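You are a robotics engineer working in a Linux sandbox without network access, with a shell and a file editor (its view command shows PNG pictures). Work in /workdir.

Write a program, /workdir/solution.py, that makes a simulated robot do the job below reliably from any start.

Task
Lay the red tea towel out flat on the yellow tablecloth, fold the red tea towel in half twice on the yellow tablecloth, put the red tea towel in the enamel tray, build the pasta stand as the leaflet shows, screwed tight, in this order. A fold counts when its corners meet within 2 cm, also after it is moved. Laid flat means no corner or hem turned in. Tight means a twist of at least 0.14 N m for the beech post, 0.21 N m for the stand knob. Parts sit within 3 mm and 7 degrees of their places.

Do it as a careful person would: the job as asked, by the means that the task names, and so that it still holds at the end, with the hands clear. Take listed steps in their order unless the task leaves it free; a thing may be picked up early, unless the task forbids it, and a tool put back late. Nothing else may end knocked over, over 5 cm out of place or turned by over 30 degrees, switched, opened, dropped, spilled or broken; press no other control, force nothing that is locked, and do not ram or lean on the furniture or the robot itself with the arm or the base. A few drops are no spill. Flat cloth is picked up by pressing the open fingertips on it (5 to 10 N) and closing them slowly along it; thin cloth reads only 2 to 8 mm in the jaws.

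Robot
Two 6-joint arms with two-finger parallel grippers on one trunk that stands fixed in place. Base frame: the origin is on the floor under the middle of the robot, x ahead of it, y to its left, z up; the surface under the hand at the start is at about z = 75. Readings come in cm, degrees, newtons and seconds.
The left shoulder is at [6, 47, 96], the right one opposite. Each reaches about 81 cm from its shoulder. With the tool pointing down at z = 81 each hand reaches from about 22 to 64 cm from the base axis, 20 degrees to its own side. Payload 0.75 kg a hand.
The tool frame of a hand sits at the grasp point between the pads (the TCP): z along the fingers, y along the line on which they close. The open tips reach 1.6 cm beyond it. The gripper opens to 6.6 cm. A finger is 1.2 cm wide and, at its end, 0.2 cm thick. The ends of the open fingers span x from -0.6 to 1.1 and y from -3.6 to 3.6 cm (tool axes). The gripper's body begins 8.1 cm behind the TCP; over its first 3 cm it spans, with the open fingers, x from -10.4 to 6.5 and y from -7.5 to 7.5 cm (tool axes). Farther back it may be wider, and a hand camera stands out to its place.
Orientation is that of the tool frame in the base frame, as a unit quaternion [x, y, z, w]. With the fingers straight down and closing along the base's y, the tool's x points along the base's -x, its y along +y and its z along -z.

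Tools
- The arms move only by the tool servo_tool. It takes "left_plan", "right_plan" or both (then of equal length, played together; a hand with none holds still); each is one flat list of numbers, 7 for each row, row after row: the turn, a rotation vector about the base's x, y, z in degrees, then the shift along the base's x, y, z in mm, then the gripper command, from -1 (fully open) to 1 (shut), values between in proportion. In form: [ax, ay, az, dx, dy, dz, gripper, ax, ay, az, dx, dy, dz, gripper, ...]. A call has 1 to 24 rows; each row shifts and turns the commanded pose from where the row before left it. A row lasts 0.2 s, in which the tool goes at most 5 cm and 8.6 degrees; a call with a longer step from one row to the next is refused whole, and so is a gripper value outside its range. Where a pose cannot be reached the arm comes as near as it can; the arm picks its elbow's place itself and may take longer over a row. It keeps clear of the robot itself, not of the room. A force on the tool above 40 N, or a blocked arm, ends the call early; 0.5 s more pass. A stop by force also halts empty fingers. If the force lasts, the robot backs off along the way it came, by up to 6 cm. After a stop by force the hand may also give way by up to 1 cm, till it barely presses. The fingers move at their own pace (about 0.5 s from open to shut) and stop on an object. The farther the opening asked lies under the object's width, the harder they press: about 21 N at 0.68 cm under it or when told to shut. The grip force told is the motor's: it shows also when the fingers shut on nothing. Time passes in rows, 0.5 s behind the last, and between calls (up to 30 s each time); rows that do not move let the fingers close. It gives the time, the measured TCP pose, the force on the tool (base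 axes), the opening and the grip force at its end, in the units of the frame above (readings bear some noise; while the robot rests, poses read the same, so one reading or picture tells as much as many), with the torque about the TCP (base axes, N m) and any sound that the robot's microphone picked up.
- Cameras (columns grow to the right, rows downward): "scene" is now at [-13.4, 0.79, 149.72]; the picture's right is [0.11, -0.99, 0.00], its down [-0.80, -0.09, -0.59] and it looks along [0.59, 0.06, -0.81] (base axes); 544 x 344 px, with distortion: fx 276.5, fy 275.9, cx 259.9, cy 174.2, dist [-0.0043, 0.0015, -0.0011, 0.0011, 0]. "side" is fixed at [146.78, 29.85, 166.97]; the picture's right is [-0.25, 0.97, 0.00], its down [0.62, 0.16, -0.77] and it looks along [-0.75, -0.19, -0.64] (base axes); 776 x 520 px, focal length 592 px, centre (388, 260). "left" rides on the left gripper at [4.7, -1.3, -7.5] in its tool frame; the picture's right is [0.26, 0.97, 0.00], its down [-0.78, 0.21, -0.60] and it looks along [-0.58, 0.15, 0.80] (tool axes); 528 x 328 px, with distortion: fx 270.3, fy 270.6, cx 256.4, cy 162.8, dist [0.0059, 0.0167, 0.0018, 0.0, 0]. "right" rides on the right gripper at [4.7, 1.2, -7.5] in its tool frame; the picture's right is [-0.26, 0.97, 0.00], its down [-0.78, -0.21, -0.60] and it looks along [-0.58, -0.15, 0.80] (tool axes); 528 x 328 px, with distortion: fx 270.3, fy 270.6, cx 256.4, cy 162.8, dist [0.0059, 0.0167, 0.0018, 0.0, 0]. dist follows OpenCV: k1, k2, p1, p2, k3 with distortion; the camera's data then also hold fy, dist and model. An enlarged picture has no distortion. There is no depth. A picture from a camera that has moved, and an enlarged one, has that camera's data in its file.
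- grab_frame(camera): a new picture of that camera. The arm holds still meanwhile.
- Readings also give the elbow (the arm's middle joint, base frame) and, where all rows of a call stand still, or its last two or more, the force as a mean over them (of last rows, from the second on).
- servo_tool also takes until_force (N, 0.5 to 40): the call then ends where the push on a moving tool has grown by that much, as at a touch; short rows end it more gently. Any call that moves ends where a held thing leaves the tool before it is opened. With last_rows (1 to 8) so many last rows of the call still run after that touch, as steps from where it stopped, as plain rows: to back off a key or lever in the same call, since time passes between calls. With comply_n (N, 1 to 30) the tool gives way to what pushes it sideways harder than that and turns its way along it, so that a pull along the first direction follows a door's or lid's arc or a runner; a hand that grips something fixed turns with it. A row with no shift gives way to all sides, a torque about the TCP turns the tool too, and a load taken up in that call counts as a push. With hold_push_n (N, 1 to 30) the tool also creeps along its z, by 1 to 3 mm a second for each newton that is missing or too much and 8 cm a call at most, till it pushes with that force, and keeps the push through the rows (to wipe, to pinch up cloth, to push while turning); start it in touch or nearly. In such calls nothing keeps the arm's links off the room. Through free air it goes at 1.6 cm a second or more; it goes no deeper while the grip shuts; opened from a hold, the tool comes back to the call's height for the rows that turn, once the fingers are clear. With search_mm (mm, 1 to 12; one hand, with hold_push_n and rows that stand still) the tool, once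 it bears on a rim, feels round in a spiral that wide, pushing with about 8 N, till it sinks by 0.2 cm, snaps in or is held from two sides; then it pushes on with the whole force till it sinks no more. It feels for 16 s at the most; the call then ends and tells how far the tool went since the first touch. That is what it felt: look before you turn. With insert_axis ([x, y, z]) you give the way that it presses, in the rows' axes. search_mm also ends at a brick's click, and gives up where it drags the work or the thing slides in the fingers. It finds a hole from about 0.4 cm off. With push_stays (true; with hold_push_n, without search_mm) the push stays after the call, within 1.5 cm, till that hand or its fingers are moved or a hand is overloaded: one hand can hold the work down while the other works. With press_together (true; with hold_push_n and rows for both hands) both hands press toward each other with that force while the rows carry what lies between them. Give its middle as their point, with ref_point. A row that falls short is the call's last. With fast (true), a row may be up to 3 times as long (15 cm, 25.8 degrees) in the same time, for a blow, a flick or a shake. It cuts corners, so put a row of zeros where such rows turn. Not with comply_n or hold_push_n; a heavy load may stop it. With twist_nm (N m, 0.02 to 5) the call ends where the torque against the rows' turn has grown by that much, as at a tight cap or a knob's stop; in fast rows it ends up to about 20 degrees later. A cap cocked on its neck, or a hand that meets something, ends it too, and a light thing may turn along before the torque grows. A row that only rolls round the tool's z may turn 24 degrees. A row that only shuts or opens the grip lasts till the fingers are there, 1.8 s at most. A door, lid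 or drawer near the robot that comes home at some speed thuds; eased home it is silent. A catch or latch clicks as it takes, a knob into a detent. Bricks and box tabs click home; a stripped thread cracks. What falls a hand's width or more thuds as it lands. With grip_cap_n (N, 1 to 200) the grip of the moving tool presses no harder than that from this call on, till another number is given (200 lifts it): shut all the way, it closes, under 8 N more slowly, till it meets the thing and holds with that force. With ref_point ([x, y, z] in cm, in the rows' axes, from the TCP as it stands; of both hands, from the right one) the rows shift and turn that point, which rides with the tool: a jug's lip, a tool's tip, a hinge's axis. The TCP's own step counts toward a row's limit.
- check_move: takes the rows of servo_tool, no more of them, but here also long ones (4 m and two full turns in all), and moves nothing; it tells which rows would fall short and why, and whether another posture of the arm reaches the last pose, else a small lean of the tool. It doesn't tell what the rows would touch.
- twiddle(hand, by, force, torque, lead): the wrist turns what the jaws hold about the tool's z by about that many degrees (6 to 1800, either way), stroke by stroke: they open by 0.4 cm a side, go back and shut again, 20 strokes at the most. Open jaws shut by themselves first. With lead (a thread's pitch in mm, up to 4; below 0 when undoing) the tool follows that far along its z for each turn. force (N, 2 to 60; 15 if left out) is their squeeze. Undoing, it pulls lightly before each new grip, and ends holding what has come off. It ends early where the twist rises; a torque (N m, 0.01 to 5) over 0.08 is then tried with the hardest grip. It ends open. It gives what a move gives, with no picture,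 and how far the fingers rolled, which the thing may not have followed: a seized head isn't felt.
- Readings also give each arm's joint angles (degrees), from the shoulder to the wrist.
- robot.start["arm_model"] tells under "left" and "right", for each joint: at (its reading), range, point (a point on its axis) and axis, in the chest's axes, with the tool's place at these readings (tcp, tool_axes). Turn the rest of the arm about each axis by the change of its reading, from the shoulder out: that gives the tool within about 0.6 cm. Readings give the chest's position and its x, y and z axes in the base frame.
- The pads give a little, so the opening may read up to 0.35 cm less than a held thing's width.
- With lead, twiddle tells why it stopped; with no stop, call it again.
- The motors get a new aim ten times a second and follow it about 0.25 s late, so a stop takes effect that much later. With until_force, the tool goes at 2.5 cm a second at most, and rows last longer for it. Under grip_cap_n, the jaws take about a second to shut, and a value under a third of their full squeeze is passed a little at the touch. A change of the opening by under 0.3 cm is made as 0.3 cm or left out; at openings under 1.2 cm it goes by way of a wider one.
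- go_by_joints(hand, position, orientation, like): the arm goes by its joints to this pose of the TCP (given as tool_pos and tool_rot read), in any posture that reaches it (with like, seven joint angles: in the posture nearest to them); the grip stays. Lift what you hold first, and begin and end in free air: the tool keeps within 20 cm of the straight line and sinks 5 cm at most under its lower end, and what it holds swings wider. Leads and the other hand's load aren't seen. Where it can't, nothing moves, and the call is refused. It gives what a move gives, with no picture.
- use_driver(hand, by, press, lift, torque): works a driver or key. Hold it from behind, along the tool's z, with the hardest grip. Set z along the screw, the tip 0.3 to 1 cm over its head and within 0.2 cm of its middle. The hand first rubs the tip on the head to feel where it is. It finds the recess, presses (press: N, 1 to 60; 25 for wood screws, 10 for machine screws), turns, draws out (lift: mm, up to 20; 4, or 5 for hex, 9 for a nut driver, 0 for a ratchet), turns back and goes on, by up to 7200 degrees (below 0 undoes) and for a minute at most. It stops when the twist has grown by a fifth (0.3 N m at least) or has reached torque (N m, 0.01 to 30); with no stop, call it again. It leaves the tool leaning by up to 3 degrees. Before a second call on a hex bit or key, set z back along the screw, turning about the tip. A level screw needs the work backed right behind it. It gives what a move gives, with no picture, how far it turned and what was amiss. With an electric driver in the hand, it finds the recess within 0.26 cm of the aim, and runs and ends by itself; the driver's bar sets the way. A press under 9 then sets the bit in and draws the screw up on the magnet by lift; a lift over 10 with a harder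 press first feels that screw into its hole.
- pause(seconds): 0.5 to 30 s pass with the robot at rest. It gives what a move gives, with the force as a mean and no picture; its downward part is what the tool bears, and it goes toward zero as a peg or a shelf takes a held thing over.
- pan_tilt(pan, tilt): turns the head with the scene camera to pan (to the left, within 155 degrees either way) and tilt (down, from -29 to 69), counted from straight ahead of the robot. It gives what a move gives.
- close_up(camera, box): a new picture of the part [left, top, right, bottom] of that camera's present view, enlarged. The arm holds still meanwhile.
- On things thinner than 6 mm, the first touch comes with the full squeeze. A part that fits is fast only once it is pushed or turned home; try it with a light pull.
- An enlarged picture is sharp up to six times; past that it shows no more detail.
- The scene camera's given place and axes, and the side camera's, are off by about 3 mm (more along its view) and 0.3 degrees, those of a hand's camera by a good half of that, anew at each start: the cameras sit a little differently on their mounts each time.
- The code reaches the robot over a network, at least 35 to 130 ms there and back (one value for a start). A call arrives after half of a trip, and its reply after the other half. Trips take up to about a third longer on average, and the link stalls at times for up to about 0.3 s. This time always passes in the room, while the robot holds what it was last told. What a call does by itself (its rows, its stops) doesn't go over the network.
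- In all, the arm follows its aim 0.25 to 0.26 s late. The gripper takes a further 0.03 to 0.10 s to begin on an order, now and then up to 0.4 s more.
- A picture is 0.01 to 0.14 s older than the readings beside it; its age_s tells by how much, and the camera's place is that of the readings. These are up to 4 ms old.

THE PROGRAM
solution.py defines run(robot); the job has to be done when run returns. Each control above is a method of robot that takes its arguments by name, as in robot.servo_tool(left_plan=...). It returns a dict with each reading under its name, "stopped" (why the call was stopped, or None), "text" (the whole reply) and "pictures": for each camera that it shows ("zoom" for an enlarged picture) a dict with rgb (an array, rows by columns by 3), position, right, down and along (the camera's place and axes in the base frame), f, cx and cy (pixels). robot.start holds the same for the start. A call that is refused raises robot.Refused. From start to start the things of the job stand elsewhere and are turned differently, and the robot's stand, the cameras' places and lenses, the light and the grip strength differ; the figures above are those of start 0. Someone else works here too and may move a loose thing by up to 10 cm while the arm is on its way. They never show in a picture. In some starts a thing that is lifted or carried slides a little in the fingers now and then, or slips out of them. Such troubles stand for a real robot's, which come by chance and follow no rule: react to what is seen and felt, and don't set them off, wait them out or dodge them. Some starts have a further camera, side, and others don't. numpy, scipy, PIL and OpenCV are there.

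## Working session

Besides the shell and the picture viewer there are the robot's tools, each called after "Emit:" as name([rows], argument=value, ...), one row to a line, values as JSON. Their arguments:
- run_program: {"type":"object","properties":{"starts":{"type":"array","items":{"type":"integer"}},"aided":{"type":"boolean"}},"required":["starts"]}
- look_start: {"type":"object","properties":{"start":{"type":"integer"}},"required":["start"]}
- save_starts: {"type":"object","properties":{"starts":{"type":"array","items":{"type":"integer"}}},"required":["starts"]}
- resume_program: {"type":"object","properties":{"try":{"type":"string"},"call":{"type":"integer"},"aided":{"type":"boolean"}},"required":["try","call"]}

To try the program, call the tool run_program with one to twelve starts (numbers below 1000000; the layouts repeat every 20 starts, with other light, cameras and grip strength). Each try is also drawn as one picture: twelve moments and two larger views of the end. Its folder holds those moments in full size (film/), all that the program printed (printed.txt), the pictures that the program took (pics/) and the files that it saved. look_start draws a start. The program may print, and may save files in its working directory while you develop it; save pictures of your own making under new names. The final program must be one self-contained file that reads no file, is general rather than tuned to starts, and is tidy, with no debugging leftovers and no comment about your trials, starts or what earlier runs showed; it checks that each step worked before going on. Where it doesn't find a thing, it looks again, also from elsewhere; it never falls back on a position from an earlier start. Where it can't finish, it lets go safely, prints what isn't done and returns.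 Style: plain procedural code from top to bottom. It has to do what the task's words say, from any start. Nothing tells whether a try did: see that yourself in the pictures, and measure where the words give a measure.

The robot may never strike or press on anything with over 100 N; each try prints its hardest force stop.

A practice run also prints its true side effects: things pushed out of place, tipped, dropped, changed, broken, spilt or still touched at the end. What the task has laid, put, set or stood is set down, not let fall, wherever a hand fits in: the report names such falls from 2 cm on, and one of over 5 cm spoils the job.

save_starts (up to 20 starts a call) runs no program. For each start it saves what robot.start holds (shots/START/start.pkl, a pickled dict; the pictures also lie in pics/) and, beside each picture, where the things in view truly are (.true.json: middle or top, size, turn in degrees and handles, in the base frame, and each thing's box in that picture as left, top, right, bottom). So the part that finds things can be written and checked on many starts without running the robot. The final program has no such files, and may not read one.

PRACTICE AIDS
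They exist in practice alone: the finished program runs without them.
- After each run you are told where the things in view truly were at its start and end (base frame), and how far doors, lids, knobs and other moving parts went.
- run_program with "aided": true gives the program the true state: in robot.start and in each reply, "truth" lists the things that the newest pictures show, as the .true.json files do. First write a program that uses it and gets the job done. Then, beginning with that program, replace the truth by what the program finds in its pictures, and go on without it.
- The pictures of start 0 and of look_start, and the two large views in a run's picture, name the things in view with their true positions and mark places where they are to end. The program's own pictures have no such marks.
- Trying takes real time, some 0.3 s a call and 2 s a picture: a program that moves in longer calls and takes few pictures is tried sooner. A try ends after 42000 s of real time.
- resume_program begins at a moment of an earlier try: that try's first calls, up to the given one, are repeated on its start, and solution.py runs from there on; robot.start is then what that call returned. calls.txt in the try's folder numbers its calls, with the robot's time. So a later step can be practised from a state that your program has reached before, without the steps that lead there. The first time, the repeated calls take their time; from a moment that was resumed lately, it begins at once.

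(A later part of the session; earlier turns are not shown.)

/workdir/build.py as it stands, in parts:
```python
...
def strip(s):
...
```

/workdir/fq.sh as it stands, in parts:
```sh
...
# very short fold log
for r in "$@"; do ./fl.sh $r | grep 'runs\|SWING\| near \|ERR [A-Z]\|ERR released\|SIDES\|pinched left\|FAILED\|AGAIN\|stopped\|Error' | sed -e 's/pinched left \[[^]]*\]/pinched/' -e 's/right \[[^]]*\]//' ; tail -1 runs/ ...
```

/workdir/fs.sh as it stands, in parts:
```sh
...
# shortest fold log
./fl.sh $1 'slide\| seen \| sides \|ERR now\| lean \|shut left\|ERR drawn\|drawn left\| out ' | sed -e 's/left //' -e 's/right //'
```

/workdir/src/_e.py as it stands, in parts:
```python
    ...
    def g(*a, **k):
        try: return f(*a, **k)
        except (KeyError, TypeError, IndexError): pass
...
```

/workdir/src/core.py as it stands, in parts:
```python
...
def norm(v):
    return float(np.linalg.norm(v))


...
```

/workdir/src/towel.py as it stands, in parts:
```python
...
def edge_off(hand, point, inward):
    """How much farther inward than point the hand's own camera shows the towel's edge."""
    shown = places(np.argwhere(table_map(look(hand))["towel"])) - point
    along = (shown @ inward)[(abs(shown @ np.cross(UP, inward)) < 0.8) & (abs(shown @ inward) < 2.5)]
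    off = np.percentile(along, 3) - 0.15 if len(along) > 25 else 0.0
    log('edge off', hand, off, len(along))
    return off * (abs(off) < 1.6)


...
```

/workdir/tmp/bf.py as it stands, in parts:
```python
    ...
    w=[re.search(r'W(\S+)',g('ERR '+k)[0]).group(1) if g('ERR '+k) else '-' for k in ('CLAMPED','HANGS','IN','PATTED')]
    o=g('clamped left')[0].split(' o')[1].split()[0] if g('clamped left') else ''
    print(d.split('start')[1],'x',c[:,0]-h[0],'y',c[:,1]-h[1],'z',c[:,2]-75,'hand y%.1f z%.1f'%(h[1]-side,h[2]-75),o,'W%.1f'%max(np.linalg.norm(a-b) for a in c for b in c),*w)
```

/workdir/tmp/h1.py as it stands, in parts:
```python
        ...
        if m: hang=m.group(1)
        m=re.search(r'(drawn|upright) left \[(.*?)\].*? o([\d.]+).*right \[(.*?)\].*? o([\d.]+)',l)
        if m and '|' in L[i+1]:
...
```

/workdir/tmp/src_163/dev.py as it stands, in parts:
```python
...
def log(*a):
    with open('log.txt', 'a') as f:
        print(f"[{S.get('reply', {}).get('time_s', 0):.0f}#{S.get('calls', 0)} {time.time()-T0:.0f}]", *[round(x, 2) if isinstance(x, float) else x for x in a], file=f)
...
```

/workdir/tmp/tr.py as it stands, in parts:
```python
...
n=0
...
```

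```bash
cd /workdir && grep -n "AGAIN" runs/164_start323/log.txt | cut -c1-100; n=$(grep -n "does not reach \[40" runs/164_start323/log.txt | cut -d: -f1); sed -n "$((n-14)),$((n+3))p" runs/164_start323/log.txt | cut -c1-210; for s in 332 335; do n=$(grep -n "does not reach" runs/164_start$s/log.txt | head -1 | cut -d: -f1); sed -n "$((n-5)),$((n+1))p" runs/164_start$s/log.txt | cut -c1-210; done
```

```text
44:[182#102 324] AGAIN the towel does not lie flat
235:[544#306 1323] AGAIN the right arm does not reach [40.0, 16.0, 83.0]
239:[550#310 1342] AGAIN the towel does not lie evenly
243:[550#311 1343] AGAIN the towel does not lie evenly
252:[562#320 1374] AGAIN a hand did not get hold of the towel
305:[739#398 1887] AGAIN the towel does not lie flat
355:[892#463 2221] AGAIN no corner of the towel came free
385:[972#504 2409] AGAIN a hand did not get hold of the towel
460:[1191#613 3036] AGAIN the towel does not lie flat
499:[1272#663 3223] AGAIN the towel does not lie flat
546:[1382#731 3447] AGAIN the towel does not lie flat
560:[1398#742 3489] AGAIN the right arm does not reach [33.0, 17.0, 78.0]
612:[1528#820 3722] AGAIN the towel does not lie flat
637:[1580#845 3841] AGAIN the right arm does not reach [30.0, 18.0, 80.0]
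702:[1747#935 4224] AGAIN the towel does not lie flat
739:[1826#986 4366] AGAIN the towel does not lie flat
776:[1907#1034 4566] AGAIN the towel does not lie flat
812:[1985#1083 4750] AGAIN the towel does not lie flat
[515#294 1216]    ERR drawn W2.1 01:1.5(-1.4,-0.5,-0.1) 32:2.1(-0.5,1.8,-0.9)
[515#294 1216] near [23.45 17.57 26.74 33.9 ] span 13.38
[520#295 1231]       exact? left [32.2 29.7 77. ] t8.61 o0.66 F[ 0.9 -3.4  2.5] right [29.9 16.2 77.4] t7.89 o1.1 F[0.7 4.  3.3]
[521#296 1235]       exact? left [32.4 29.6 76.6] t8.82 o0.66 F[-2.3  1.   1.9] right [29.7 16.3 76.7] t8.61 o1.1 F[-5.3 -9.1  3. ]
[521#297 1236] SWING [7.66 7.66] edge [ 0.31 -0.  ] excess [-0.11  1.61] along [6.03 6.39]
[526#298 1256]       exact? left [31.7 29.7 76.5] t8.72 o0.66 F[ 1.5 -1.4  2.7] right [30.1 16.4 76.5] t9.25 o1.1 F[1.4 2.8 2.9]
[526#298 1256]       exact? left [31.7 29.7 76.5] t8.72 o0.66 F[ 1.5 -1.4  2.7] right [30.1 16.4 76.5] t9.25 o1.1 F[1.4 2.8 2.9]
[526#299 1256] SWING [7.66 8.36] edge [1.72 0.08] excess [-0.26  1.27] along [4.72 5.65]
[531#300 1276]       exact? left [31.2 30.4 76.8] t8.81 o0.66 F[ 1.3 -2.   2.5] right [31.5 16.9 76.5] t9.09 o1.1 F[1.7 4.2 2.7]
[531#300 1276]       exact? left [31.2 30.4 76.8] t8.81 o0.66 F[ 1.3 -2.   2.5] right [31.5 16.9 76.5] t9.09 o1.1 F[1.7 4.2 2.7]
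[531#301 1277] SWING [7.66 8.95] edge [ 0.74 -0.11] excess [-1.3  0.9] along [5.28 5.06]
[539#303 1304]       exact? left [30.6 30.7 77. ] t8.40 o0.64 F[ 2.5 -3.5  3.5] right [32.1 17.1 76.8] t9.35 o1.1 F[-7.  -6.1  2.7]
[540#304 1307]       exact? left [30.6 30.8 76.6] t8.54 o0.64 F[-1.8 -1.6  3.1] right [32.  17.1 76.7] t9.33 o1.1 F[-5.6 -4.4  3.1]
[540#305 1308] SWING [7.76 9.51] edge [ 0.35 -0.3 ] excess [-1.35  0.59] along [5.38 4.74]
[544#306 1323] AGAIN the right arm does not reach [40.0, 16.0, 83.0]
[550#310 1342] seen 27.6 33.4 75.2 | 28.2 34.0 75.3 | 32.8 29.1 76.3 | 38.5 31.4 78.2 | open 0.35 top 79.7 seen (25.8 14.0) (43.9 12.4) (45.5 31.9) (26.5 33.5)
[550#310 1342] sides [18.18 19.64 19.07 19.51]
[550#310 1342]    ERR now W11.5 01:0.9(-0.6,-0.6,-0.1) 03:11.5(-10.9,1.9,-3.0) 02:6.8(-5.2,4.2,-1.1)
[137#76 200]     bear left [29.  31.7 75.2] t-0.20 o1.08 F[-6.8  1.3  8.2] right [30.8 17.  75.7] t-0.59 o1.4 F[-6.3 -9.1  8.3]
[138#77 207]     bear left [29.1 31.8 75.3] t0.03 o0.25 F[-1.3  0.2  5.6] right [30.8 16.9 75.7] t-0.32 o1.4 F[-1.3  1.2  8.9]
[140#78 214]     bear left [29.1 31.8 75.3] t0.03 o0.25 F[ 0.4 -1.7  4.9] right [31.2 16.6 75.7] t-0.20 o1.4 F[-2.6 -3.3  5.4]
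[142#79 223]     bear left [29.1 31.8 75.3] t0.03 o0.25 F[ 0.4 -2.5  5.6] right [31.4 16.6 75.7] t-0.28 o1.36 F[-1.4 -2.1  6.2]
[143#80 227]     bear left [29.1 31.8 75.3] t0.02 o0.25 F[ 1.5 -2.   5.8] right [31.4 16.6 75.7] t-0.32 o2.17 F[-5.4 -9.7  7.2]
[143#80 227] AGAIN the right arm does not reach [31.0, 17.0, 77.0]
[149#83 239] seen 30.8 14.1 75.1 | 59.7 22.8 75.1 | 56.1 37.0 75.1 | 26.0 32.2 75.1 | open 0.53 top 78.8 seen (30.1 16.1) (62.2 21.3) (56.5 37.5) (29.2 35.6)
[136#79 194]     bear left [28.9 31.5 75.2] t-0.65 o1.33 F[-5.4  1.2  6.5] right [29.6 16.5 75.5] t-0.77 o1.36 F[ -5.  -10.8   2.6]
[138#80 202]     bear left [29.  31.5 75.2] t-0.76 o0.99 F[-2.6  1.1  4.9] right [29.7 16.6 75.4] t-0.78 o1.33 F[-4.2 -8.7  5.6]
[140#81 211]     bear left [29.3 31.5 75.1] t-0.95 o1.33 F[-3.   2.9  7.6] right [30.  16.8 75.4] t-1.28 o1.29 F[-1.5 -2.8  5.1]
[142#82 219]     bear left [29.4 31.4 75.1] t-1.05 o1.33 F[-2.   2.6  7.9] right [30.1 16.8 75.4] t-1.50 o1.29 F[-2.1 -5.6  6.8]
[143#83 223]     bear left [29.4 31.4 75.1] t-1.05 o1.33 F[-3.1  3.5  7. ] right [30.  16.8 75.4] t-1.50 o2.21 F[-0.9 -2.9  7.9]
[143#83 223] AGAIN the right arm does not reach [30.0, 17.0, 77.0]
[148#86 234] seen 28.3 14.9 75.2 | 60.1 22.1 75.1 | 57.3 36.6 75.1 | 26.8 32.2 75.1 | open 0.57 top 78.3 seen (27.8 15.6) (60.6 20.2) (56.5 35.4) (26.5 36.5)
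```

```bash
cd /workdir && sed -n 100,420p src/core.py
```

```text
def tool(yaw, lean=0.0):
    """Fingers down, the hand camera looking toward yaw, the fingers leaning that way by lean."""
    return rot(yaw * UP) @ rot((0, -lean, 0)) @ np.diag([-1.0, 1.0, -1.0])


# ---------------------------------------------------------------- arm model

def forward(hand, q):
    """Tool position, tool axes and Jacobian at the joint angles q, as the motors tell them."""
    m = S["model"][hand]
    R, t = LEVEL, ORIGIN
    axes, points = [], []
    for a, c, d in zip(m["axis"], m["point"], q - m["at"]):
        axes.append(R @ a)
        points.append(R @ c + t)
        turn = rot(a * d)
        R, t = R @ turn, t + R @ (c - turn @ c)
    p, axes = R @ m["tcp"] + t, np.array(axes)
    return p, R @ m["axes"], np.vstack([np.radians(np.cross(axes, p - np.array(points))).T, axes.T])


def actual(hand, q, errors=None):
    """The same for the real arm: errors holds its joint offsets, its base's shift and tilt, and its sag."""
    e = S["errors"][hand] if errors is None else errors
    upper, fore, wrist = np.sin(np.radians([q[1] + 11, q[1] + q[2], q[1] + q[2] + q[4]]))
    p, R, J = forward(hand, q + e[:6] + vec(0, e[11] * (upper + fore - 1.4) / 2, e[12] * (fore - 1), 0, e[13] * wrist, 0))
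    tilt, pivot = rot((e[9], e[10], 0)), S["model"][hand]["point"][1]
    return tilt @ (p - pivot) + pivot + e[6:9], tilt @ R, J


def shoulder(hand):
    return S["model"][hand]["point"][1] + S["errors"][hand][6:9]


def inverse(hand, p, R, q, model=actual, stiff=0.3):
    """Joint angles near q for a tool pose, and whether they reach it."""
    low, high = S["model"][hand]["range"].T
    weight = vec(1, 1, 1, stiff, stiff, stiff)
    q = np.array(q, float)
    for _ in range(40):
        p0, R0, J = model(hand, q)
        e = np.r_[p - p0, rotvec(R @ R0.T)] * weight
        if norm(e) < 0.002:
            break
        J = J * weight[:, None]
        step = np.linalg.solve(J.T @ J + 1e-4 * np.eye(6), J.T @ e)
        q = np.clip(q + step * min(1, 20 / (abs(step).max() + 1e-9)), low + 3, high - 3)
    return q, norm(e) < 0.05


def posture(hand, p, R):
    """Joint angles with the elbow up and the wrist bent down for a tool pose, or None."""
    m = S["model"][hand]
    way = bearing(p - 20 * R[:, 2] - shoulder(hand))
    base = m["at"][0] + wrap(way - bearing(m["point"][4] - m["point"][1])) * np.sign(m["axis"][0][2])
    seeds = [vec(base, 25, 70, 0, 70, roll) for roll in range(-150, 151, 30)]
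    q, reached = inverse(hand, p, R, min(seeds, key=lambda s: norm(rotvec(forward(hand, s)[1] @ R.T))))
    return q if reached and q[2] > 24 and q[4] > 12 and abs(q[3]) < 110 else None


def setup(robot):
    start = robot.start
    S.clear()
    S.update(robot=robot, model={}, errors={}, mount={}, lens={}, q={}, slack={}, grip={}, opening={}, force={}, sights={}, held={},
             built=[], filled=[], strays=set(), misled={}, failures=0)
    origin, axes = vec(*start["chest position"]), np.array(start["chest axes"], float).T
    for hand in HANDS:
        m = start["arm_model"][hand]
        S["model"][hand] = dict(
            at=vec(*m["at"])[JOINTS], range=np.array(m["range"])[JOINTS],
            point=np.array(m["point"])[JOINTS] @ axes.T + origin, axis=unit(np.array(m["axis"])[JOINTS] @ axes.T),
            tcp=axes @ m["tcp"] + origin, axes=Rotation.from_matrix(axes @ np.array(m["tool_axes"]).T).as_matrix())
        S["errors"][hand], S["slack"][hand], S["sights"][hand] = np.zeros(14), np.zeros(6), []
        S["grip"][hand] = start[hand + "_opening"]
    note(start)
    S["aim"] = {hand: forward(hand, S["q"][hand])[1] for hand in HANDS}


def note(reply):
    """Keeps the readings of a reply; the joint angles are sharpened by the finer tool readings."""
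    for hand in HANDS:
        if hand + "_tool_pos" in reply:
            q = vec(*reply[hand + "_joint angles"])[JOINTS]
            p, R, J = forward(hand, q)
            e = np.r_[reply[hand + "_tool_pos"] - p, rotvec(Rotation.from_quat(reply[hand + "_tool_rot"]).as_matrix() @ R.T)]
            weight = vec(5, 5, 5, 1, 1, 1)
            J = J * weight[:, None]
            S["q"][hand] = q + np.linalg.solve(J.T @ J + np.eye(6), J.T @ (e * weight))
            S["opening"][hand] = reply[hand + "_opening"]
            S["force"][hand] = vec(*reply.get(hand + "_mean force", reply[hand + "_contact_force"]))
            S["reply"] = reply
    return reply


def track(reply, args):
    """Follows how the tools are told to stand; a stop sets the aim of both arms to where they are."""
    for hand in HANDS:
        for turn in np.reshape(args.get(hand + "_plan", []), (-1, 7))[:, :3]:
            S["aim"][hand] = rot(turn) @ S["aim"][hand]
        if reply.get("stopped"):
            S["aim"][hand], S["slack"][hand] = forward(hand, S["q"][hand])[1], np.zeros(6)
    return reply


def call(name, **args):
    try:
        return track(note(getattr(S["robot"], name)(**args)), args)
    except S["robot"].Refused as problem:
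        raise Failed(f"the robot refused a call ({problem})") from problem


def pose(hand):
    return actual(hand, S["q"][hand])[:2]


# ---------------------------------------------------------------- moving

def row(a, b, opening, share=1.0):
    """A row of servo_tool that goes that share of the way from the aim a to the aim b."""
    turn, shift = rotvec(b[1] @ a[1].T), 10 * (b[0] - a[0])
    return [float(v) for v in (*turn * share, *shift * share, np.clip(1 - 2 * opening / OPEN, -1, 1))]


def still(openings):
    """Rows in which only the fingers move."""
    return sum((row((ORIGIN, LEVEL), (ORIGIN, LEVEL), opening) for opening in openings), [])


def go_to(hand, q):
    """Takes the arm to these joint angles by its joints; after this it is known exactly how the tool is aimed."""
    p, R, _ = forward(hand, q - SAG)
    call("go_by_joints", hand=hand, position=p.tolist(), orientation=Rotation.from_matrix(R).as_quat().tolist(), like=np.insert(q, 2, 0).tolist())
    S["aim"][hand], S["slack"][hand] = R, np.zeros(6)


def follow(ways, openings=None, rest=1, free=True, **options):
    """Takes the arms along ways, {hand: [joint angles, ...]}, in step, leading each joint by its friction.

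    With free false, what an arm falls short of its way is remembered as the push that it keeps up.
    """
    S["grip"].update(openings or {})
    targets, runs, plans, size = {}, {}, {hand: [] for hand in ways}, 3 if options.get("fast") else 1
    for hand, way in ways.items():
        q, slack, run = S["q"][hand], S["slack"][hand], np.zeros(6)
        targets[hand] = [q + slack]
        for k, step in enumerate(way):
            slack = np.clip(np.clip(slack, -PLAY, PLAY) + PLAY * (step - q) / 0.03, -PLAY, PLAY)
            targets[hand] += [q + slack] * (k == 0) + [step + slack]
            q, run = step, run * (run * (step - q) >= 0) + step - q
        runs[hand] = run
    aims = {hand: [forward(hand, q) for q in qs] for hand, qs in targets.items()}
    if all(abs(qs[1] - qs[0]).max() < 0.5 for qs in targets.values()):
        aims = {hand: poses[:1] + poses[2:] for hand, poses in aims.items()}
    for k in range(1, min(map(len, aims.values()))):
        whole = [row(poses[k - 1], poses[k], 0) for poses in aims.values()]
        n = int(max(max(norm(r[:3]) / 8.4, norm(r[3:6]) / 49) for r in whole) / size) + 1
        for hand, poses in aims.items():
            plans[hand] += row(poses[k - 1], poses[k], S["grip"][hand], 1 / n) * n
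    plans = {hand + "_plan": rows + still([S["grip"][hand]] * rest) for hand, rows in plans.items()}
    for first in range(0, min(map(len, plans.values())), 24 * 7):
        reply = call("servo_tool", **{name: rows[first:first + 24 * 7] for name, rows in plans.items()}, **options)
        if reply["stopped"]:
            break
    for hand, run in runs.items():
        slack = targets[hand][-1] - S["q"][hand]
        followed = (abs(run) > 0.7) | ((S["q"][hand] - ways[hand][-1] + run) * np.sign(run) > 0.1) & (abs(run) > 0.03)
        if not reply["stopped"]:
            S["slack"][hand] = np.where(followed, PLAY * np.sign(run), np.clip(slack, -PLAY, PLAY)) if free else slack
        if S["q"][hand][2] < 17:  # a straight elbow might go on to bend the wrong way
            log('STRAIGHT', hand, S["q"][hand], ways[hand][-1])
            go_to(hand, ways[hand][-1] + max(32 - ways[hand][-1][2], 0) * vec(0, -0.5, 1, 0, -0.5, 0))
    return reply


def lines(paths, step=3.0):
    """Joint angles along straight lines from where the tools are through their poses, {hand: [(p, R), ...]}, in step."""
    paths = {hand: [pose(hand), *poses] for hand, poses in paths.items()}
    ways = {hand: [S["q"][hand]] for hand in paths}
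    for leg in range(1, min(map(len, paths.values()))):
        legs = {hand: (*path[leg - 1], path[leg][0] - path[leg - 1][0], rotvec(path[leg][1] @ path[leg - 1][1].T)) for hand, path in paths.items()}
        n = int(max(max(norm(by) / step, norm(turn) / min(max(7.5, 1.6 * step), 4 * step)) for _, _, by, turn in legs.values())) + 1
        for hand, (p, R, by, turn) in legs.items():
            for k in range(1, n + 1):
                q, reached = inverse(hand, p + by * k / n, rot(turn * k / n) @ R, ways[hand][-1])
                if not reached and norm(actual(hand, q)[0] - p - by * k / n) > 0.7:
                    raise Failed(f"the {hand} arm does not reach {np.round(p + by).tolist()}")
                ways[hand].append(q)
    return {hand: way[1:] for hand, way in ways.items()}


def carry(paths, step=2.5, least=0.08, **options):
    """Takes what the hands hold along their paths, and tells whether they still hold it."""
    ways = lines(paths, step)
    for _ in range(4):
        stopped = follow(ways, **options)["stopped"]
        if not stopped or min(S["opening"][hand] for hand in ways) < least:
            break
        done = int(np.argmin(sum(np.linalg.norm(np.array(way) - S["q"][hand], axis=1) for hand, way in ways.items())))
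        ways = {hand: way[min(done + 1, len(way) - 1):] for hand, way in ways.items()}
    return min(S["opening"][hand] for hand in ways) >= least


def straight(hand, poses, step=3.0):
    return lines({hand: poses}, step)[hand]


def move(hand, p, R=None, step=3.0, opening=None, **options):
    R = pose(hand)[1] if R is None else R
    return follow({hand: straight(hand, [(np.array(p, float), R)], step)}, None if opening is None else {hand: opening}, **options)


def shift(hand, by, **options):
    return move(hand, pose(hand)[0] + by, **options)


def drawn_in(hand, p, R, spare=1.0):
    """The point p, drawn level toward the shoulder as far as it takes to reach it."""
    arm = p - 20 * R[:, 2] - shoulder(hand)
    room = np.sqrt((REACH - spare) ** 2 - arm[2] ** 2)
    return p - at_height(arm, 0) * max(0, 1 - room / apart(arm, ORIGIN))


def column(hand, q, height, step):
    """Joint angles that take the tool straight up from where it is at q to height."""
    p, R, _ = actual(hand, q)
    way = [q]
    for z in np.linspace(p[2], height, int(max(height - p[2], 0) / step + 0.9) + 1)[1:]:
        way.append(inverse(hand, drawn_in(hand, at_height(p, z), R), R, way[-1])[0])
    return way


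def route(hand, p, R, height, step):
    """Joint angles that take the tool up to height, across by the joints, and down to the pose."""
    goal = posture(hand, np.array(p, float), R)
    if goal is None:
        raise Failed(f"the {hand} arm does not reach {np.round(p).tolist()}")
    way, down = column(hand, S["q"][hand], height, step), column(hand, goal, height, step)[::-1]
    q0, a, b = way[-1], actual(hand, way[-1])[0], actual(hand, down[0])[0]
    n = int(max(1.2 * norm(b - a) / step, abs(down[0] - q0).max() / (2 * step))) + 1
    for k in range(1, n + 1):
        q = q0 + (down[0] - q0) * k / n
        here, axes, _ = actual(hand, q)
        way.append(inverse(hand, at_height(here, max(here[2], a[2] + (b[2] - a[2]) * k / n)), axes, q)[0])
    return way[1:] + down[1:]


def together(ways, openings=None, **options):
    """Follows ways of unequal length."""
    n = max(map(len, ways.values()))
    return follow({hand: way + way[-1:] * (n - len(way)) for hand, way in ways.items()}, openings, **options)


def travel(goals, height=0.0, step=4.5, opening=None, **options):
    """Takes the tools through free air, at height or above, to their poses, {hand: (p, R)}."""
    openings = None if opening is None else dict.fromkeys(goals, opening)
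    reply = together({hand: route(hand, p, R, height, step) for hand, (p, R) in goals.items()}, openings, **options)
    need(not reply["stopped"], "an arm was stopped on its way")


def rise(hands, height, step=4.0, **options):
    return together({hand: column(hand, S["q"][hand], height, step) for hand in hands}, **options)


def settle(hand, p, R, within=0.06, point=ORIGIN, tries=6, along=ORIGIN):
    """Brings the tool, and most exactly its point (tool axes), to the pose against the joints' friction; errors along matter less."""
    scale = LEVEL - 0.75 * np.outer(along, along)
    for _ in range(tries):
        here, axes, J = actual(hand, S["q"][hand])
        off, turned = p + R @ point - here - axes @ point, rotvec(R @ axes.T)
        if norm(scale @ off) < within and norm(turned) < 0.6 + 3 * within:
            return True
        if norm(off) > 0.8 or norm(turned) > 2:
            move(hand, p, R, step=0.8)
            continue
        J = np.vstack([scale @ (J[:3] + np.radians(np.cross(J[3:].T, axes @ point)).T), 0.06 * J[3:]])
        wanted, best = np.r_[scale @ off, 0.06 * turned], None
        for choice in range(1, 64):
            used = np.array([choice >> j & 1 for j in range(6)], bool)
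            step = np.zeros(6)
            step[used] = np.linalg.lstsq(J[:, used], wanted, rcond=None)[0]
            doubt = 0.04 + np.maximum(0.14 - abs(step), 0) + 0.08 * abs(np.sign(step) * PLAY - S["slack"][hand])
            cost = norm(J @ step - wanted) ** 2 + norm(doubt * used * np.linalg.norm(J, axis=0)) ** 2
            if best is None or cost < best[0]:
                best = cost, step
        follow({hand: [S["q"][hand] + best[1]]})
    return False


def reach(goals, within=0.4, step=3.0, **options):
    """Moves straight to the poses, {hand: (p, R)}, and moves on if the soft joints leave a tool short of its pose."""
    for _ in range(3):
        reply = follow(lines({hand: [goal] for hand, goal in goals.items()}, step), **options)
        goals = {hand: goal for hand, goal in goals.items() if norm(pose(hand)[0] - goal[0]) > within}
        if reply["stopped"] or not goals:
            break
    return reply


def pushed(hand, way):
    """Notes that the joints are loaded by a push of the tool along way."""
    torque = actual(hand, S["q"][hand])[2][:3].T @ unit(way)
    S["slack"][hand] = PLAY * np.clip(torque / 0.1, -1, 1)


def bias(hand, push):
    """Takes the lead out of the joints and sets their aims so that the tool pushes with that force where it is."""
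    q = S["q"][hand]
    aim = q + actual(hand, q)[2][:3].T @ push / STIFFNESS
    rows = row(forward(hand, q + S["slack"][hand]), forward(hand, aim), S["grip"][hand])
    if not call("servo_tool", **{hand + "_plan": rows})["stopped"]:
        S["slack"][hand] = aim - S["q"][hand]


def grip(hand, opening, **options):
    """Moves only the fingers, and returns the opening that they reach."""
    S["grip"][hand] = opening
    call("servo_tool", **{hand + "_plan": still([opening] * 2)}, **options)
    return S["opening"][hand]
```

```bash
cd /workdir && cat tmp/L.py; cat > tmp/ws.py <<'EOF'
# ws.py RUN [starts]: corner offsets rel. c0 in the packet's frame at the end, by stage
import sys,glob,re,numpy as np
for d in sorted(glob.glob(f'/workdir/runs/{sys.argv[1]}_start*')):
    if len(sys.argv)>2 and d.split('start')[-1] not in sys.argv[2:]: continue
    print('==',d.split('start')[-1])
    for l in open(d+'/log.txt'):
        if 'checkpoint towel' in l: break
        t=l.split('] ',1)[-1].strip(); n=l.split('#')[1].split()[0] if '#' in l else ''
        if t.startswith('SWING'): print(n,re.sub(r' +',' ',t.split('along')[0]).replace('SWING','SW'))
        elif t.startswith('OVERLAP'): print(n,re.sub(r' +',' ',t).replace('OVERLAP','OV'))
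        elif t.startswith('pinched left') or t.startswith('shut left') or t.startswith('clamped left'): print(n,t.split()[0],*re.findall(r' o([\d.]+)',t))
        elif re.match(r'ERR (drawn|CLAMPED|HANGS|IN)',t) or 'STEPPED' in t or 'edge off' in t: print(n,t.replace('ERR ',''))
EOF
python3 tmp/ws.py 164 333 334 320
```

```text
import sys,pickle,glob,numpy as np,cv2
sys.path.append('/workdir/tmp'); import u
ns=u.lib('core','vision','parts','cloth','towel','stand'); ns['log']=lambda *a:None
np.set_printoptions(precision=2,suppress=True,linewidth=200)
globals().update({k:v for k,v in ns.items() if not k.startswith('__')})
def state(run,cp):
    S.clear(); S.update(pickle.load(open(f'/workdir/runs/{run}/cp_{cp}.pkl','rb')))
def picture(run,name):
    return pickle.load(open(sorted(glob.glob(f'/workdir/runs/{run}/pic_{name}*.pkl'))[0],'rb'))
== 320
77 pinched 0.26 0.26
109 pinched 0.36 0.3
153 edge off right 0.11 90
154 edge off left -0.39 116
158 shut 0.56 0.23
159 pinched 0.23 0.23
167 SW [12.72 13.06] edge [0.37 0.65] excess [-0.08 0.57] 
211 OV 1 short 0.1 over -0.3 in [-0.3 -0.1] side [0. 0.4] z [0.1 1. ] W1.0
219 OV 1 short 0.1 over -0.3 in [-0.3 -0.1] side [0. 0.4] z [0.1 1. ] W1.0
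223 OV 1 short 0.5 over 0.1 in [-0.4 0.8] side [-0.4 -0. ] z [0.5 1.1] W1.5
231 OV 1 short 0.6 over 0.1 in [-0.5 0.7] side [-0.3 -0.2] z [0.4 0.8] W1.3
255 edge off right 0.16 90
256 edge off left -0.42 114
262 shut 0.69 0.4
265 pinched 0.63 0.33
270 drawn W1.7 01:0.9(-0.2,0.4,-0.8) 32:1.7(0.1,1.3,-1.1)
273 SW [7.66 7.66] edge [-1.31 0.32] excess [-0.02 0.67] 
275 SW [7.66 8.69] edge [0.04 0.06] excess [0.12 0.42] 
292 OV 2 short 1.3 over 0.5 in [ 0.5 0.8 -0.2 1.5] side [-0.7 -0.4 1.2 0.2] z [0.1 0.4 1. 2.3] W2.5
294 edge off left 0.29 81
311 OV 2 short 0.7 over 0.3 in [ 0.5 0.6 -0.3 0.6] side [-0.6 -0.3 1.1 0.4] z [0.1 0.3 0.5 1.9] W2.1
335 clamped 0.53 0.0
336 CLAMPED W2.2 01:0.4(0.0,0.3,-0.2) 03:1.2(0.6,0.6,-0.8) 02:2.2(1.6,1.0,-1.1)
337 HANGS W2.4 01:0.3(0.1,0.3,0.1) 03:1.3(0.7,1.1,0.1) 02:2.4(1.9,1.4,0.0)
346 IN W2.4 01:0.6(-0.2,0.5,-0.2) 03:2.0(-0.7,1.3,-1.3) 02:2.4(0.4,2.3,-0.4)
== 333
104 pinched 0.19 0.49
160 edge off right -0.05 99
161 edge off left 0.14 97
166 shut 0.42 0.38
166 pinched 0.42 0.38
175 SW [12.72 13.06] edge [0.42 0.65] excess [0.24 1.18] 
178 SW [12.72 14.44] edge [-0.03 0.06] excess [0.03 1.16] 
181 SW [12.72 15.33] edge [ 0.01 -0.05] excess [-0.64 0.91] 
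186 SW [12.72 15.87] edge [ 0. -0.11] excess [-1.81 0.35] 
191 SW [11.5 15.87] edge [0.06 0.09] excess [-1.97 -0.45] 
196 SW [11.5 15.27] edge [ 0.71 -0.41] excess [-2.65 0.47] 
201 SW [11.5 15.27] edge [ 0.28 -0.29] excess [-1.49 0.86] 
206 SW [11.5 15.56] edge [ 0.38 -0.11] excess [-2.12 0.5 ] 
251 OV 1 short -0.3 over 0.4 in [2.6 0. ] side [-0.1 0.6] z [0.1 0.1] W2.7
259 OV 1 short -0.3 over 0.4 in [2.6 0. ] side [-0.2 0.6] z [0.1 0.1] W2.7
263 OV 1 short -0.0 over -0.0 in [0. 0.6] side [ 0.8 -0.2] z [0.1 0.7] W1.3
271 OV 1 short 0.1 over 0.0 in [0.2 0.7] side [ 0.8 -0.2] z [0.1 0.7] W1.3
295 edge off right 0.41 81
296 edge off left 0.19 88
300 shut 0.53 0.87
303 pinched 0.27 0.84
307 drawn W6.0 01:6.0(-3.8,-4.6,0.0) 32:4.0(-0.1,2.0,-3.5)
310 SW [7.66 7.66] edge [-1.36 -0.47] excess [1.96 1.2 ] 
312 SW [7.62 8. ] edge [ 0.04 -0.07] excess [1.48 0.87] 
314 SW [8.16 8.61] edge [-0.12 -0.09] excess [1.37 0.64] 
316 SW [8.84 9.05] edge [ 0.26 -0.44] excess [0.8 0.81] 
318 SW [9.61 9.28] edge [ 0.02 -0.01] excess [0.28 0.57] 
321 SW [9.61 9.78] edge [0.09 0.74] excess [ 0.23 -0.23] 
339 OV 2 short 3.3 over 1.1 in [-0.4 3.3 0. 4.8] side [ 4.8 -0. 0.1 -0.3] z [0.1 0.1 0.1 0.6] W7.3
342 edge off left -0.14 96
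358 OV 2 short 3.0 over 0.6 in [-0.7 2.7 -0.3 4.1] side [ 4.7 0.1 0.1 -0.5] z [0.1 0.1 0.1 0.6] W7.2
361 edge off left -0.26 99
377 OV 2 short -0.0 over 0.4 in [-0.3 2.3 -0.5 4.1] side [ 5.1 0.5 0.4 -0.3] z [0.1 0.1 0.1 0.7] W6.9
401 clamped 0.46 0.0
402 CLAMPED W7.5 01:6.0(-4.4,-4.1,-0.5) 03:7.5(-5.9,-4.6,-0.7) 02:4.4(-4.1,-1.5,-0.5)
403 HANGS W3.7 32:3.7(2.3,1.1,2.7) 12:2.8(1.0,0.9,2.5) 13:1.3(-1.3,-0.2,-0.2)
412 IN W6.5 01:4.2(4.0,-1.3,0.0) 03:3.1(2.0,-2.3,-0.6) 02:6.5(5.8,0.2,-3.0)
== 334
78 pinched 0.34 0.31
113 pinched 0.4 0.27
143 pinched 0.29 0.29
212 pinched 0.27 0.25
261 edge off right -0.01 96
262 edge off left 0.45 77
266 shut 0.23 0.22
266 pinched 0.23 0.22
275 SW [12.72 13.06] edge [0.56 0.68] excess [-0.25 0.98] 
278 SW [12.72 14.48] edge [ 0.16 -0.06] excess [-0.14 0.9 ] 
281 SW [12.72 15.13] edge [0.5 0.16] excess [-0.39 0.68] 
284 SW [12.72 16.03] edge [-0.05 0.03] excess [-1.63 0.35] 
289 SW [11.5 16.03] edge [ 0.29 -0.17] excess [-0.04 0.6 ] 
292 SW [11.5 16.42] edge [ 0.3 -0.13] excess [-0.25 0.5 ] 
326 OV 1 short 0.0 over -0.0 in [1. 1.] side [0.8 1.6] z [0.1 1.7] W1.8
334 OV 1 short 0.0 over -0.0 in [1. 0.5] side [0.9 1.4] z [0.1 0.8] W1.0
338 OV 1 short 0.3 over -0.2 in [ 1.1 -0.1] side [-1. -0.4] z [0.1 0.1] W1.4
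346 OV 1 short 0.5 over -0.0 in [-0.1 1. ] side [-0.1 -0.8] z [0.1 0.2] W1.3
398 edge off right 0.35 54
399 edge off left 0.59 73
404 shut 0.61 1.1
407 pinched 0.32 1.04
411 drawn W2.5 01:1.0(-0.8,0.3,-0.5) 32:2.5(-1.0,1.3,-1.9)
413 SW [7.66 7.66] edge [-0.07 -0.12] excess [0.55 0.85] 
415 SW [8.22 8.16] edge [0.03 0.01] excess [0.18 0.46] 
432 OV 2 short 2.5 over 0.0 in [1. 1.8 1.5 4.3] side [ 0.6 0.7 1.7 -0.5] z [0.1 0.6 2. 0.8] W3.7
434 edge off left -0.32 109
453 OV 2 short 1.5 over -0.2 in [0.8 1.8 1. 2.7] side [ 0.2 0.3 1.3 -0.6] z [0.1 0.3 0.7 0.4] W2.5
455 edge off left -0.41 112
472 OV 2 short 1.4 over -0.2 in [0.7 1.6 0.8 2.6] side [ 0.5 0.6 1.2 -0.5] z [0.1 0.3 0.4 0.4] W2.5
495 clamped 0.68 0.0
496 CLAMPED W4.7 01:4.2(0.9,-4.1,-0.3) 03:4.7(-0.5,-4.7,-0.4) 02:4.5(2.2,-3.8,-0.9)
498 HANGS W4.4 01:4.0(0.4,-1.9,-3.5) 03:4.4(-1.0,-2.0,-3.8) 02:4.3(1.6,-1.1,-3.8)
507 IN W3.0 01:3.0(1.1,-2.0,-1.9) 03:2.8(-0.2,-2.5,-1.3) 02:2.7(1.8,-0.8,-1.9)
```

```bash
cd /workdir && cat > tmp/w2.py <<'EOF'
# w2.py RUN..: one block per start: fold1 swings, fold1 result, fold2 grips, fold2 swings, result, end in the packet's frame
import sys,glob,re,numpy as np
def nums(s): return np.array([float(x) for x in re.findall(r'-?\d+\.?\d*(?:e[-+]\d+)?',s)])
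f=lambda a:'/'.join('%.1f'%x for x in a)
for run in sys.argv[1:]:
  for d in sorted(glob.glob(f'/workdir/runs/{run}_start*')):
    sw={1:[],2:[]};ov={1:[],2:[]};fold=1;g=[];end=None;yaw=0;cl=''
    for l in open(d+'/log.txt'):
        if 'checkpoint towel' in l: break
        t=l.split('] ',1)[-1].strip()
        if 'checkpoint flat' in t: sw={1:[],2:[]};ov={1:[],2:[]};fold=1;g=[]
        if 'checkpoint even1' in t: fold=2
        if t.startswith('SWING'): n=nums(t); sw[fold].append(f(n[:2])+'>'+f(n[4:6]))
        elif t.startswith('OVERLAP'): ov[fold].append(nums(t)[1:])
        elif t.startswith('pinched left'): g.append(f([float(x) for x in re.findall(r' o([\d.]+)',t)][::-1]))
        elif 'STEPPED' in t: g.append('step')
        elif t.startswith('clamped left'): cl=re.findall(r' o([\d.]+)',t)[0]
        elif t.startswith('tray [') : yaw=nums(t)[-1]
        elif t.startswith('in ') and '|' in t:
            c=nums(t)[:12].reshape(4,3); a=np.radians(yaw); R=np.array([[np.cos(a),-np.sin(a),0],[np.sin(a),np.cos(a),0],[0,0,1]])
            e=(c-c[0])@R; end='W%.1f '%max(np.linalg.norm(p-q) for p in c for q in c)+' '.join('(%.1f %.1f %.1f)'%(-p[1],-p[0],p[2]) for p in e[1:])
    print(d.split('start')[-1],'grips',*g,'| F1',*sw[1])
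    o=ov[1]
    if len(o)>=4: print('    f1 seen short/over, true short/side:',' | '.join(f(x[:2])+' '+f([x[3]-x[2],x[5]-x[4]]) for x in o[1::2]),' F2',*sw[2])
    if ov[2]: print('    f2',' | '.join(f(x[:2])+' in '+f(x[3:6]-x[2])+' sd '+f(x[7:10]-x[6]) for x in (ov[2][0],ov[2][-1])),'clamp',cl,'END',end)
EOF
python3 tmp/w2.py 164
```

```text
320 grips 0.2/0.2 0.3/0.6 | F1 12.7/13.1>-0.1/0.6
    f1 seen short/over, true short/side: 0.1/-0.3 0.2/0.4 | 0.6/0.1 1.2/0.1  F2 7.7/7.7>-0.0/0.7 7.7/8.7>0.1/0.4
    f2 1.3/0.5 in 0.3/-0.7/1.0 sd 0.3/1.9/0.9 | 0.7/0.3 in 0.1/-0.8/0.1 sd 0.3/1.7/1.0 clamp 0.53 END W2.4 (0.2 0.5 0.2) (-0.3 2.3 0.4) (0.8 1.3 1.3)
321 grips 0.7/0.4 0.6/0.6 | F1 12.7/13.1>-0.1/0.7 12.7/14.4>-0.0/0.7 12.7/15.1>-0.3/0.3
    f1 seen short/over, true short/side: -0.0/-0.4 -0.1/0.4 | 0.4/-0.2 1.3/0.2  F2 7.7/7.7>1.2/1.1 8.4/8.4>0.9/0.7 8.8/8.8>0.6/0.4 9.3/8.8>0.4/0.3
    f2 1.5/0.4 in 0.2/-0.2/1.1 sd 0.2/1.1/-0.6 | 0.6/0.1 in 0.3/0.7/0.1 sd 0.2/2.2/-0.1 clamp 0.55 END W2.4 (0.2 0.5 0.2) (0.1 2.0 1.4) (0.6 0.3 1.2)
323 grips 0.7/0.4 1.1/0.7 0.2/0.2 0.2/0.2 0.3/0.3 0.3/0.2 0.3/0.2 0.3/0.2 0.3/0.2 0.3/0.3 0.2/0.2 0.3/0.3 0.3/0.2 0.2/0.3 0.3/0.3 0.3/0.3 | F1 12.7/13.1>-0.1/0.7 12.7/14.3>0.2/0.8 12.7/15.1>-1.0/0.1 12.0/15.1>-1.1/-0.1 11.5/15.1>-0.5/0.1
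    f1 seen short/over, true short/side: -0.2/-0.1 -0.5/0.0 | 0.0/-0.2 0.2/-0.3  F2 7.7/7.7>-0.1/1.6 7.7/8.4>-0.3/1.3 7.7/8.9>-1.3/0.9 7.8/9.5>-1.4/0.6
327 grips 0.4/0.2 1.0/0.7 | F1 12.7/13.1>0.1/0.8 12.7/14.1>0.2/0.8 12.7/15.0>-0.7/0.4
    f1 seen short/over, true short/side: 0.2/0.3 -0.7/0.0 | 0.6/0.0 1.1/-0.5  F2 7.7/7.7>0.8/0.9 8.2/8.5>0.2/0.5
    f2 2.0/0.4 in 0.0/-0.4/1.6 sd -0.1/0.9/-1.0 | 0.9/-0.2 in 0.1/-0.4/0.8 sd 0.1/1.2/-0.3 clamp 0.53 END W1.9 (0.0 -0.7 1.4) (-0.0 0.7 1.7) (0.9 -0.8 1.1)
332 grips 0.3/0.4 0.4/0.5 | F1 12.7/13.1>0.3/0.8 12.7/14.1>0.4/0.7 12.7/14.7>0.1/0.8 12.7/15.5>-0.8/0.8 12.7/16.1>-1.7/-0.4 11.5/15.7>-1.6/-0.1 11.5/15.7>-2.1/-0.1 11.5/15.7>-0.3/0.3
    f1 seen short/over, true short/side: -0.0/0.1 -0.2/-0.6 | 0.0/-0.1 0.2/0.4  F2 7.7/7.7>1.7/1.0 8.6/8.5>1.1/0.8 9.1/9.0>0.7/0.4 9.4/9.0>0.3/0.4
    f2 0.7/0.4 in -0.1/-0.7/0.2 sd 0.1/0.9/-0.8 | 0.4/0.2 in -0.2/-0.8/-0.1 sd 0.1/0.8/-0.6 clamp 0.59 END W1.7 (-0.1 0.1 0.1) (-0.7 0.8 0.2) (0.4 -0.5 0.4)
333 grips 0.4/0.4 0.8/0.3 | F1 12.7/13.1>0.2/1.2 12.7/14.4>0.0/1.2 12.7/15.3>-0.6/0.9 12.7/15.9>-1.8/0.3 11.5/15.9>-2.0/-0.5 11.5/15.3>-2.6/0.5 11.5/15.3>-1.5/0.9 11.5/15.6>-2.1/0.5
    f1 seen short/over, true short/side: -0.3/0.4 -2.6/0.8 | 0.1/0.0 0.5/-1.0  F2 7.7/7.7>2.0/1.2 7.6/8.0>1.5/0.9 8.2/8.6>1.4/0.6 8.8/9.1>0.8/0.8 9.6/9.3>0.3/0.6 9.6/9.8>0.2/-0.2
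    f2 3.3/1.1 in 3.7/0.4/5.2 sd -4.8/-4.7/-5.1 | -0.0/0.4 in 2.6/-0.2/4.4 sd -4.6/-4.7/-5.4 clamp 0.46 END W6.5 (-4.1 -1.1 0.0) (-5.8 0.4 3.0) (-2.1 -2.2 0.6)
334 grips 0.2/0.2 1.0/0.3 | F1 12.7/13.1>-0.2/1.0 12.7/14.5>-0.1/0.9 12.7/15.1>-0.4/0.7 12.7/16.0>-1.6/0.3 11.5/16.0>-0.0/0.6 11.5/16.4>-0.2/0.5
    f1 seen short/over, true short/side: 0.0/-0.0 -0.5/0.5 | 0.5/-0.0 1.1/-0.7  F2 7.7/7.7>0.6/0.8 8.2/8.2>0.2/0.5
    f2 2.5/0.0 in 0.8/0.5/3.3 sd 0.1/1.1/-1.1 | 1.4/-0.2 in 0.9/0.1/1.9 sd 0.1/0.7/-1.0 clamp 0.68 END W3.0 (-1.2 -1.9 1.9) (-1.8 -0.6 1.9) (0.1 -2.4 1.3)
335 grips 0.6/0.2 1.1/0.7 | F1 12.7/13.1>0.1/0.7 12.7/14.3>0.0/0.7 12.7/14.9>-0.3/0.1
    f1 seen short/over, true short/side: 0.0/-0.2 -0.1/-0.3 | 0.1/-0.1 0.2/0.2  F2 7.7/7.7>1.0/1.0 8.4/8.5>0.6/0.9 9.0/8.9>-0.0/0.4
    f2 1.0/0.2 in -0.1/-0.4/1.1 sd 0.5/0.5/-0.8 | 0.5/0.0 in 0.0/-0.4/0.6 sd 0.4/0.4/-0.6 clamp 0.58 END W1.1 (0.0 0.7 0.2) (-0.2 0.9 0.6) (0.6 0.2 0.3)
336 grips 0.2/0.4 step 0.5/0.3 | F1 12.7/13.1>0.3/0.8 12.7/14.4>-0.0/0.8 12.7/15.2>-0.2/0.1
    f1 seen short/over, true short/side: 0.1/-0.6 0.6/-0.2 | 0.3/-0.1 0.9/0.4  F2 7.7/7.7>1.4/0.7 8.4/8.1>0.9/0.8 9.0/8.7>0.5/0.4
    f2 1.4/0.5 in 0.1/-0.2/1.4 sd 0.5/1.1/-0.9 | 0.7/0.0 in 0.1/-0.1/0.6 sd 0.5/1.1/-0.3 clamp 0.61 END W1.6 (0.0 0.5 0.2) (0.0 1.3 0.6) (1.1 0.2 0.4)
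337 grips 0.2/0.2 0.5/0.3 | F1 12.7/13.1>-0.5/-0.2
    f1 seen short/over, true short/side: -0.0/0.2 -0.3/-0.7 | -0.0/-0.7 -0.8/0.4  F2 7.7/7.7>1.4/0.7 8.0/8.3>1.1/0.5 8.8/8.9>0.5/0.2
    f2 1.9/1.1 in 0.1/-1.3/1.3 sd 0.0/0.1/-0.4 | 0.8/0.4 in 0.2/-1.2/0.8 sd -0.2/0.1/-0.6 clamp 0.85 END W2.1 (0.4 0.1 0.2) (-1.1 0.7 0.2) (0.7 -0.0 1.2)
338 grips 0.5/0.4 0.4/0.5 | F1 12.7/13.1>0.5/0.8 12.7/14.2>0.5/0.9 13.2/14.8>0.1/0.9 13.2/15.4>-0.3/0.2
    f1 seen short/over, true short/side: 0.1/0.2 -0.3/-0.3 | 0.1/-0.1 0.1/0.1  F2 7.7/7.7>1.5/1.4 8.6/8.4>1.1/0.8 9.2/8.9>0.6/0.2 9.8/8.9>0.4/0.2
    f2 0.8/0.3 in 0.3/-0.2/1.2 sd -0.4/-0.2/-1.2 | 0.6/0.2 in 0.2/-0.3/1.0 sd -0.3/-0.2/-1.1 clamp 1.82 END W1.4 (0.1 -0.0 0.3) (0.1 -0.0 0.8) (0.7 -1.0 0.1)
339 grips 0.2/0.2 1.1/0.8 | F1 12.7/13.1>0.4/0.8 12.7/14.1>0.2/0.8 12.7/14.8>0.1/0.8 12.7/15.4>-0.1/0.4
    f1 seen short/over, true short/side: 0.1/-0.4 0.1/-0.2 | 0.4/-0.2 1.2/0.2  F2 7.7/7.7>1.4/1.0 8.3/8.1>1.0/0.8 8.7/8.7>0.6/0.5 9.2/8.7>0.3/0.3
    f2 0.9/-0.2 in 0.2/0.6/1.9 sd 0.4/1.2/-0.8 | 0.5/-0.2 in 0.3/0.3/1.3 sd 0.3/1.1/-0.5 clamp 0.48 END W1.4 (0.1 0.5 0.0) (0.3 1.0 0.7) (1.1 -0.2 0.7)
```

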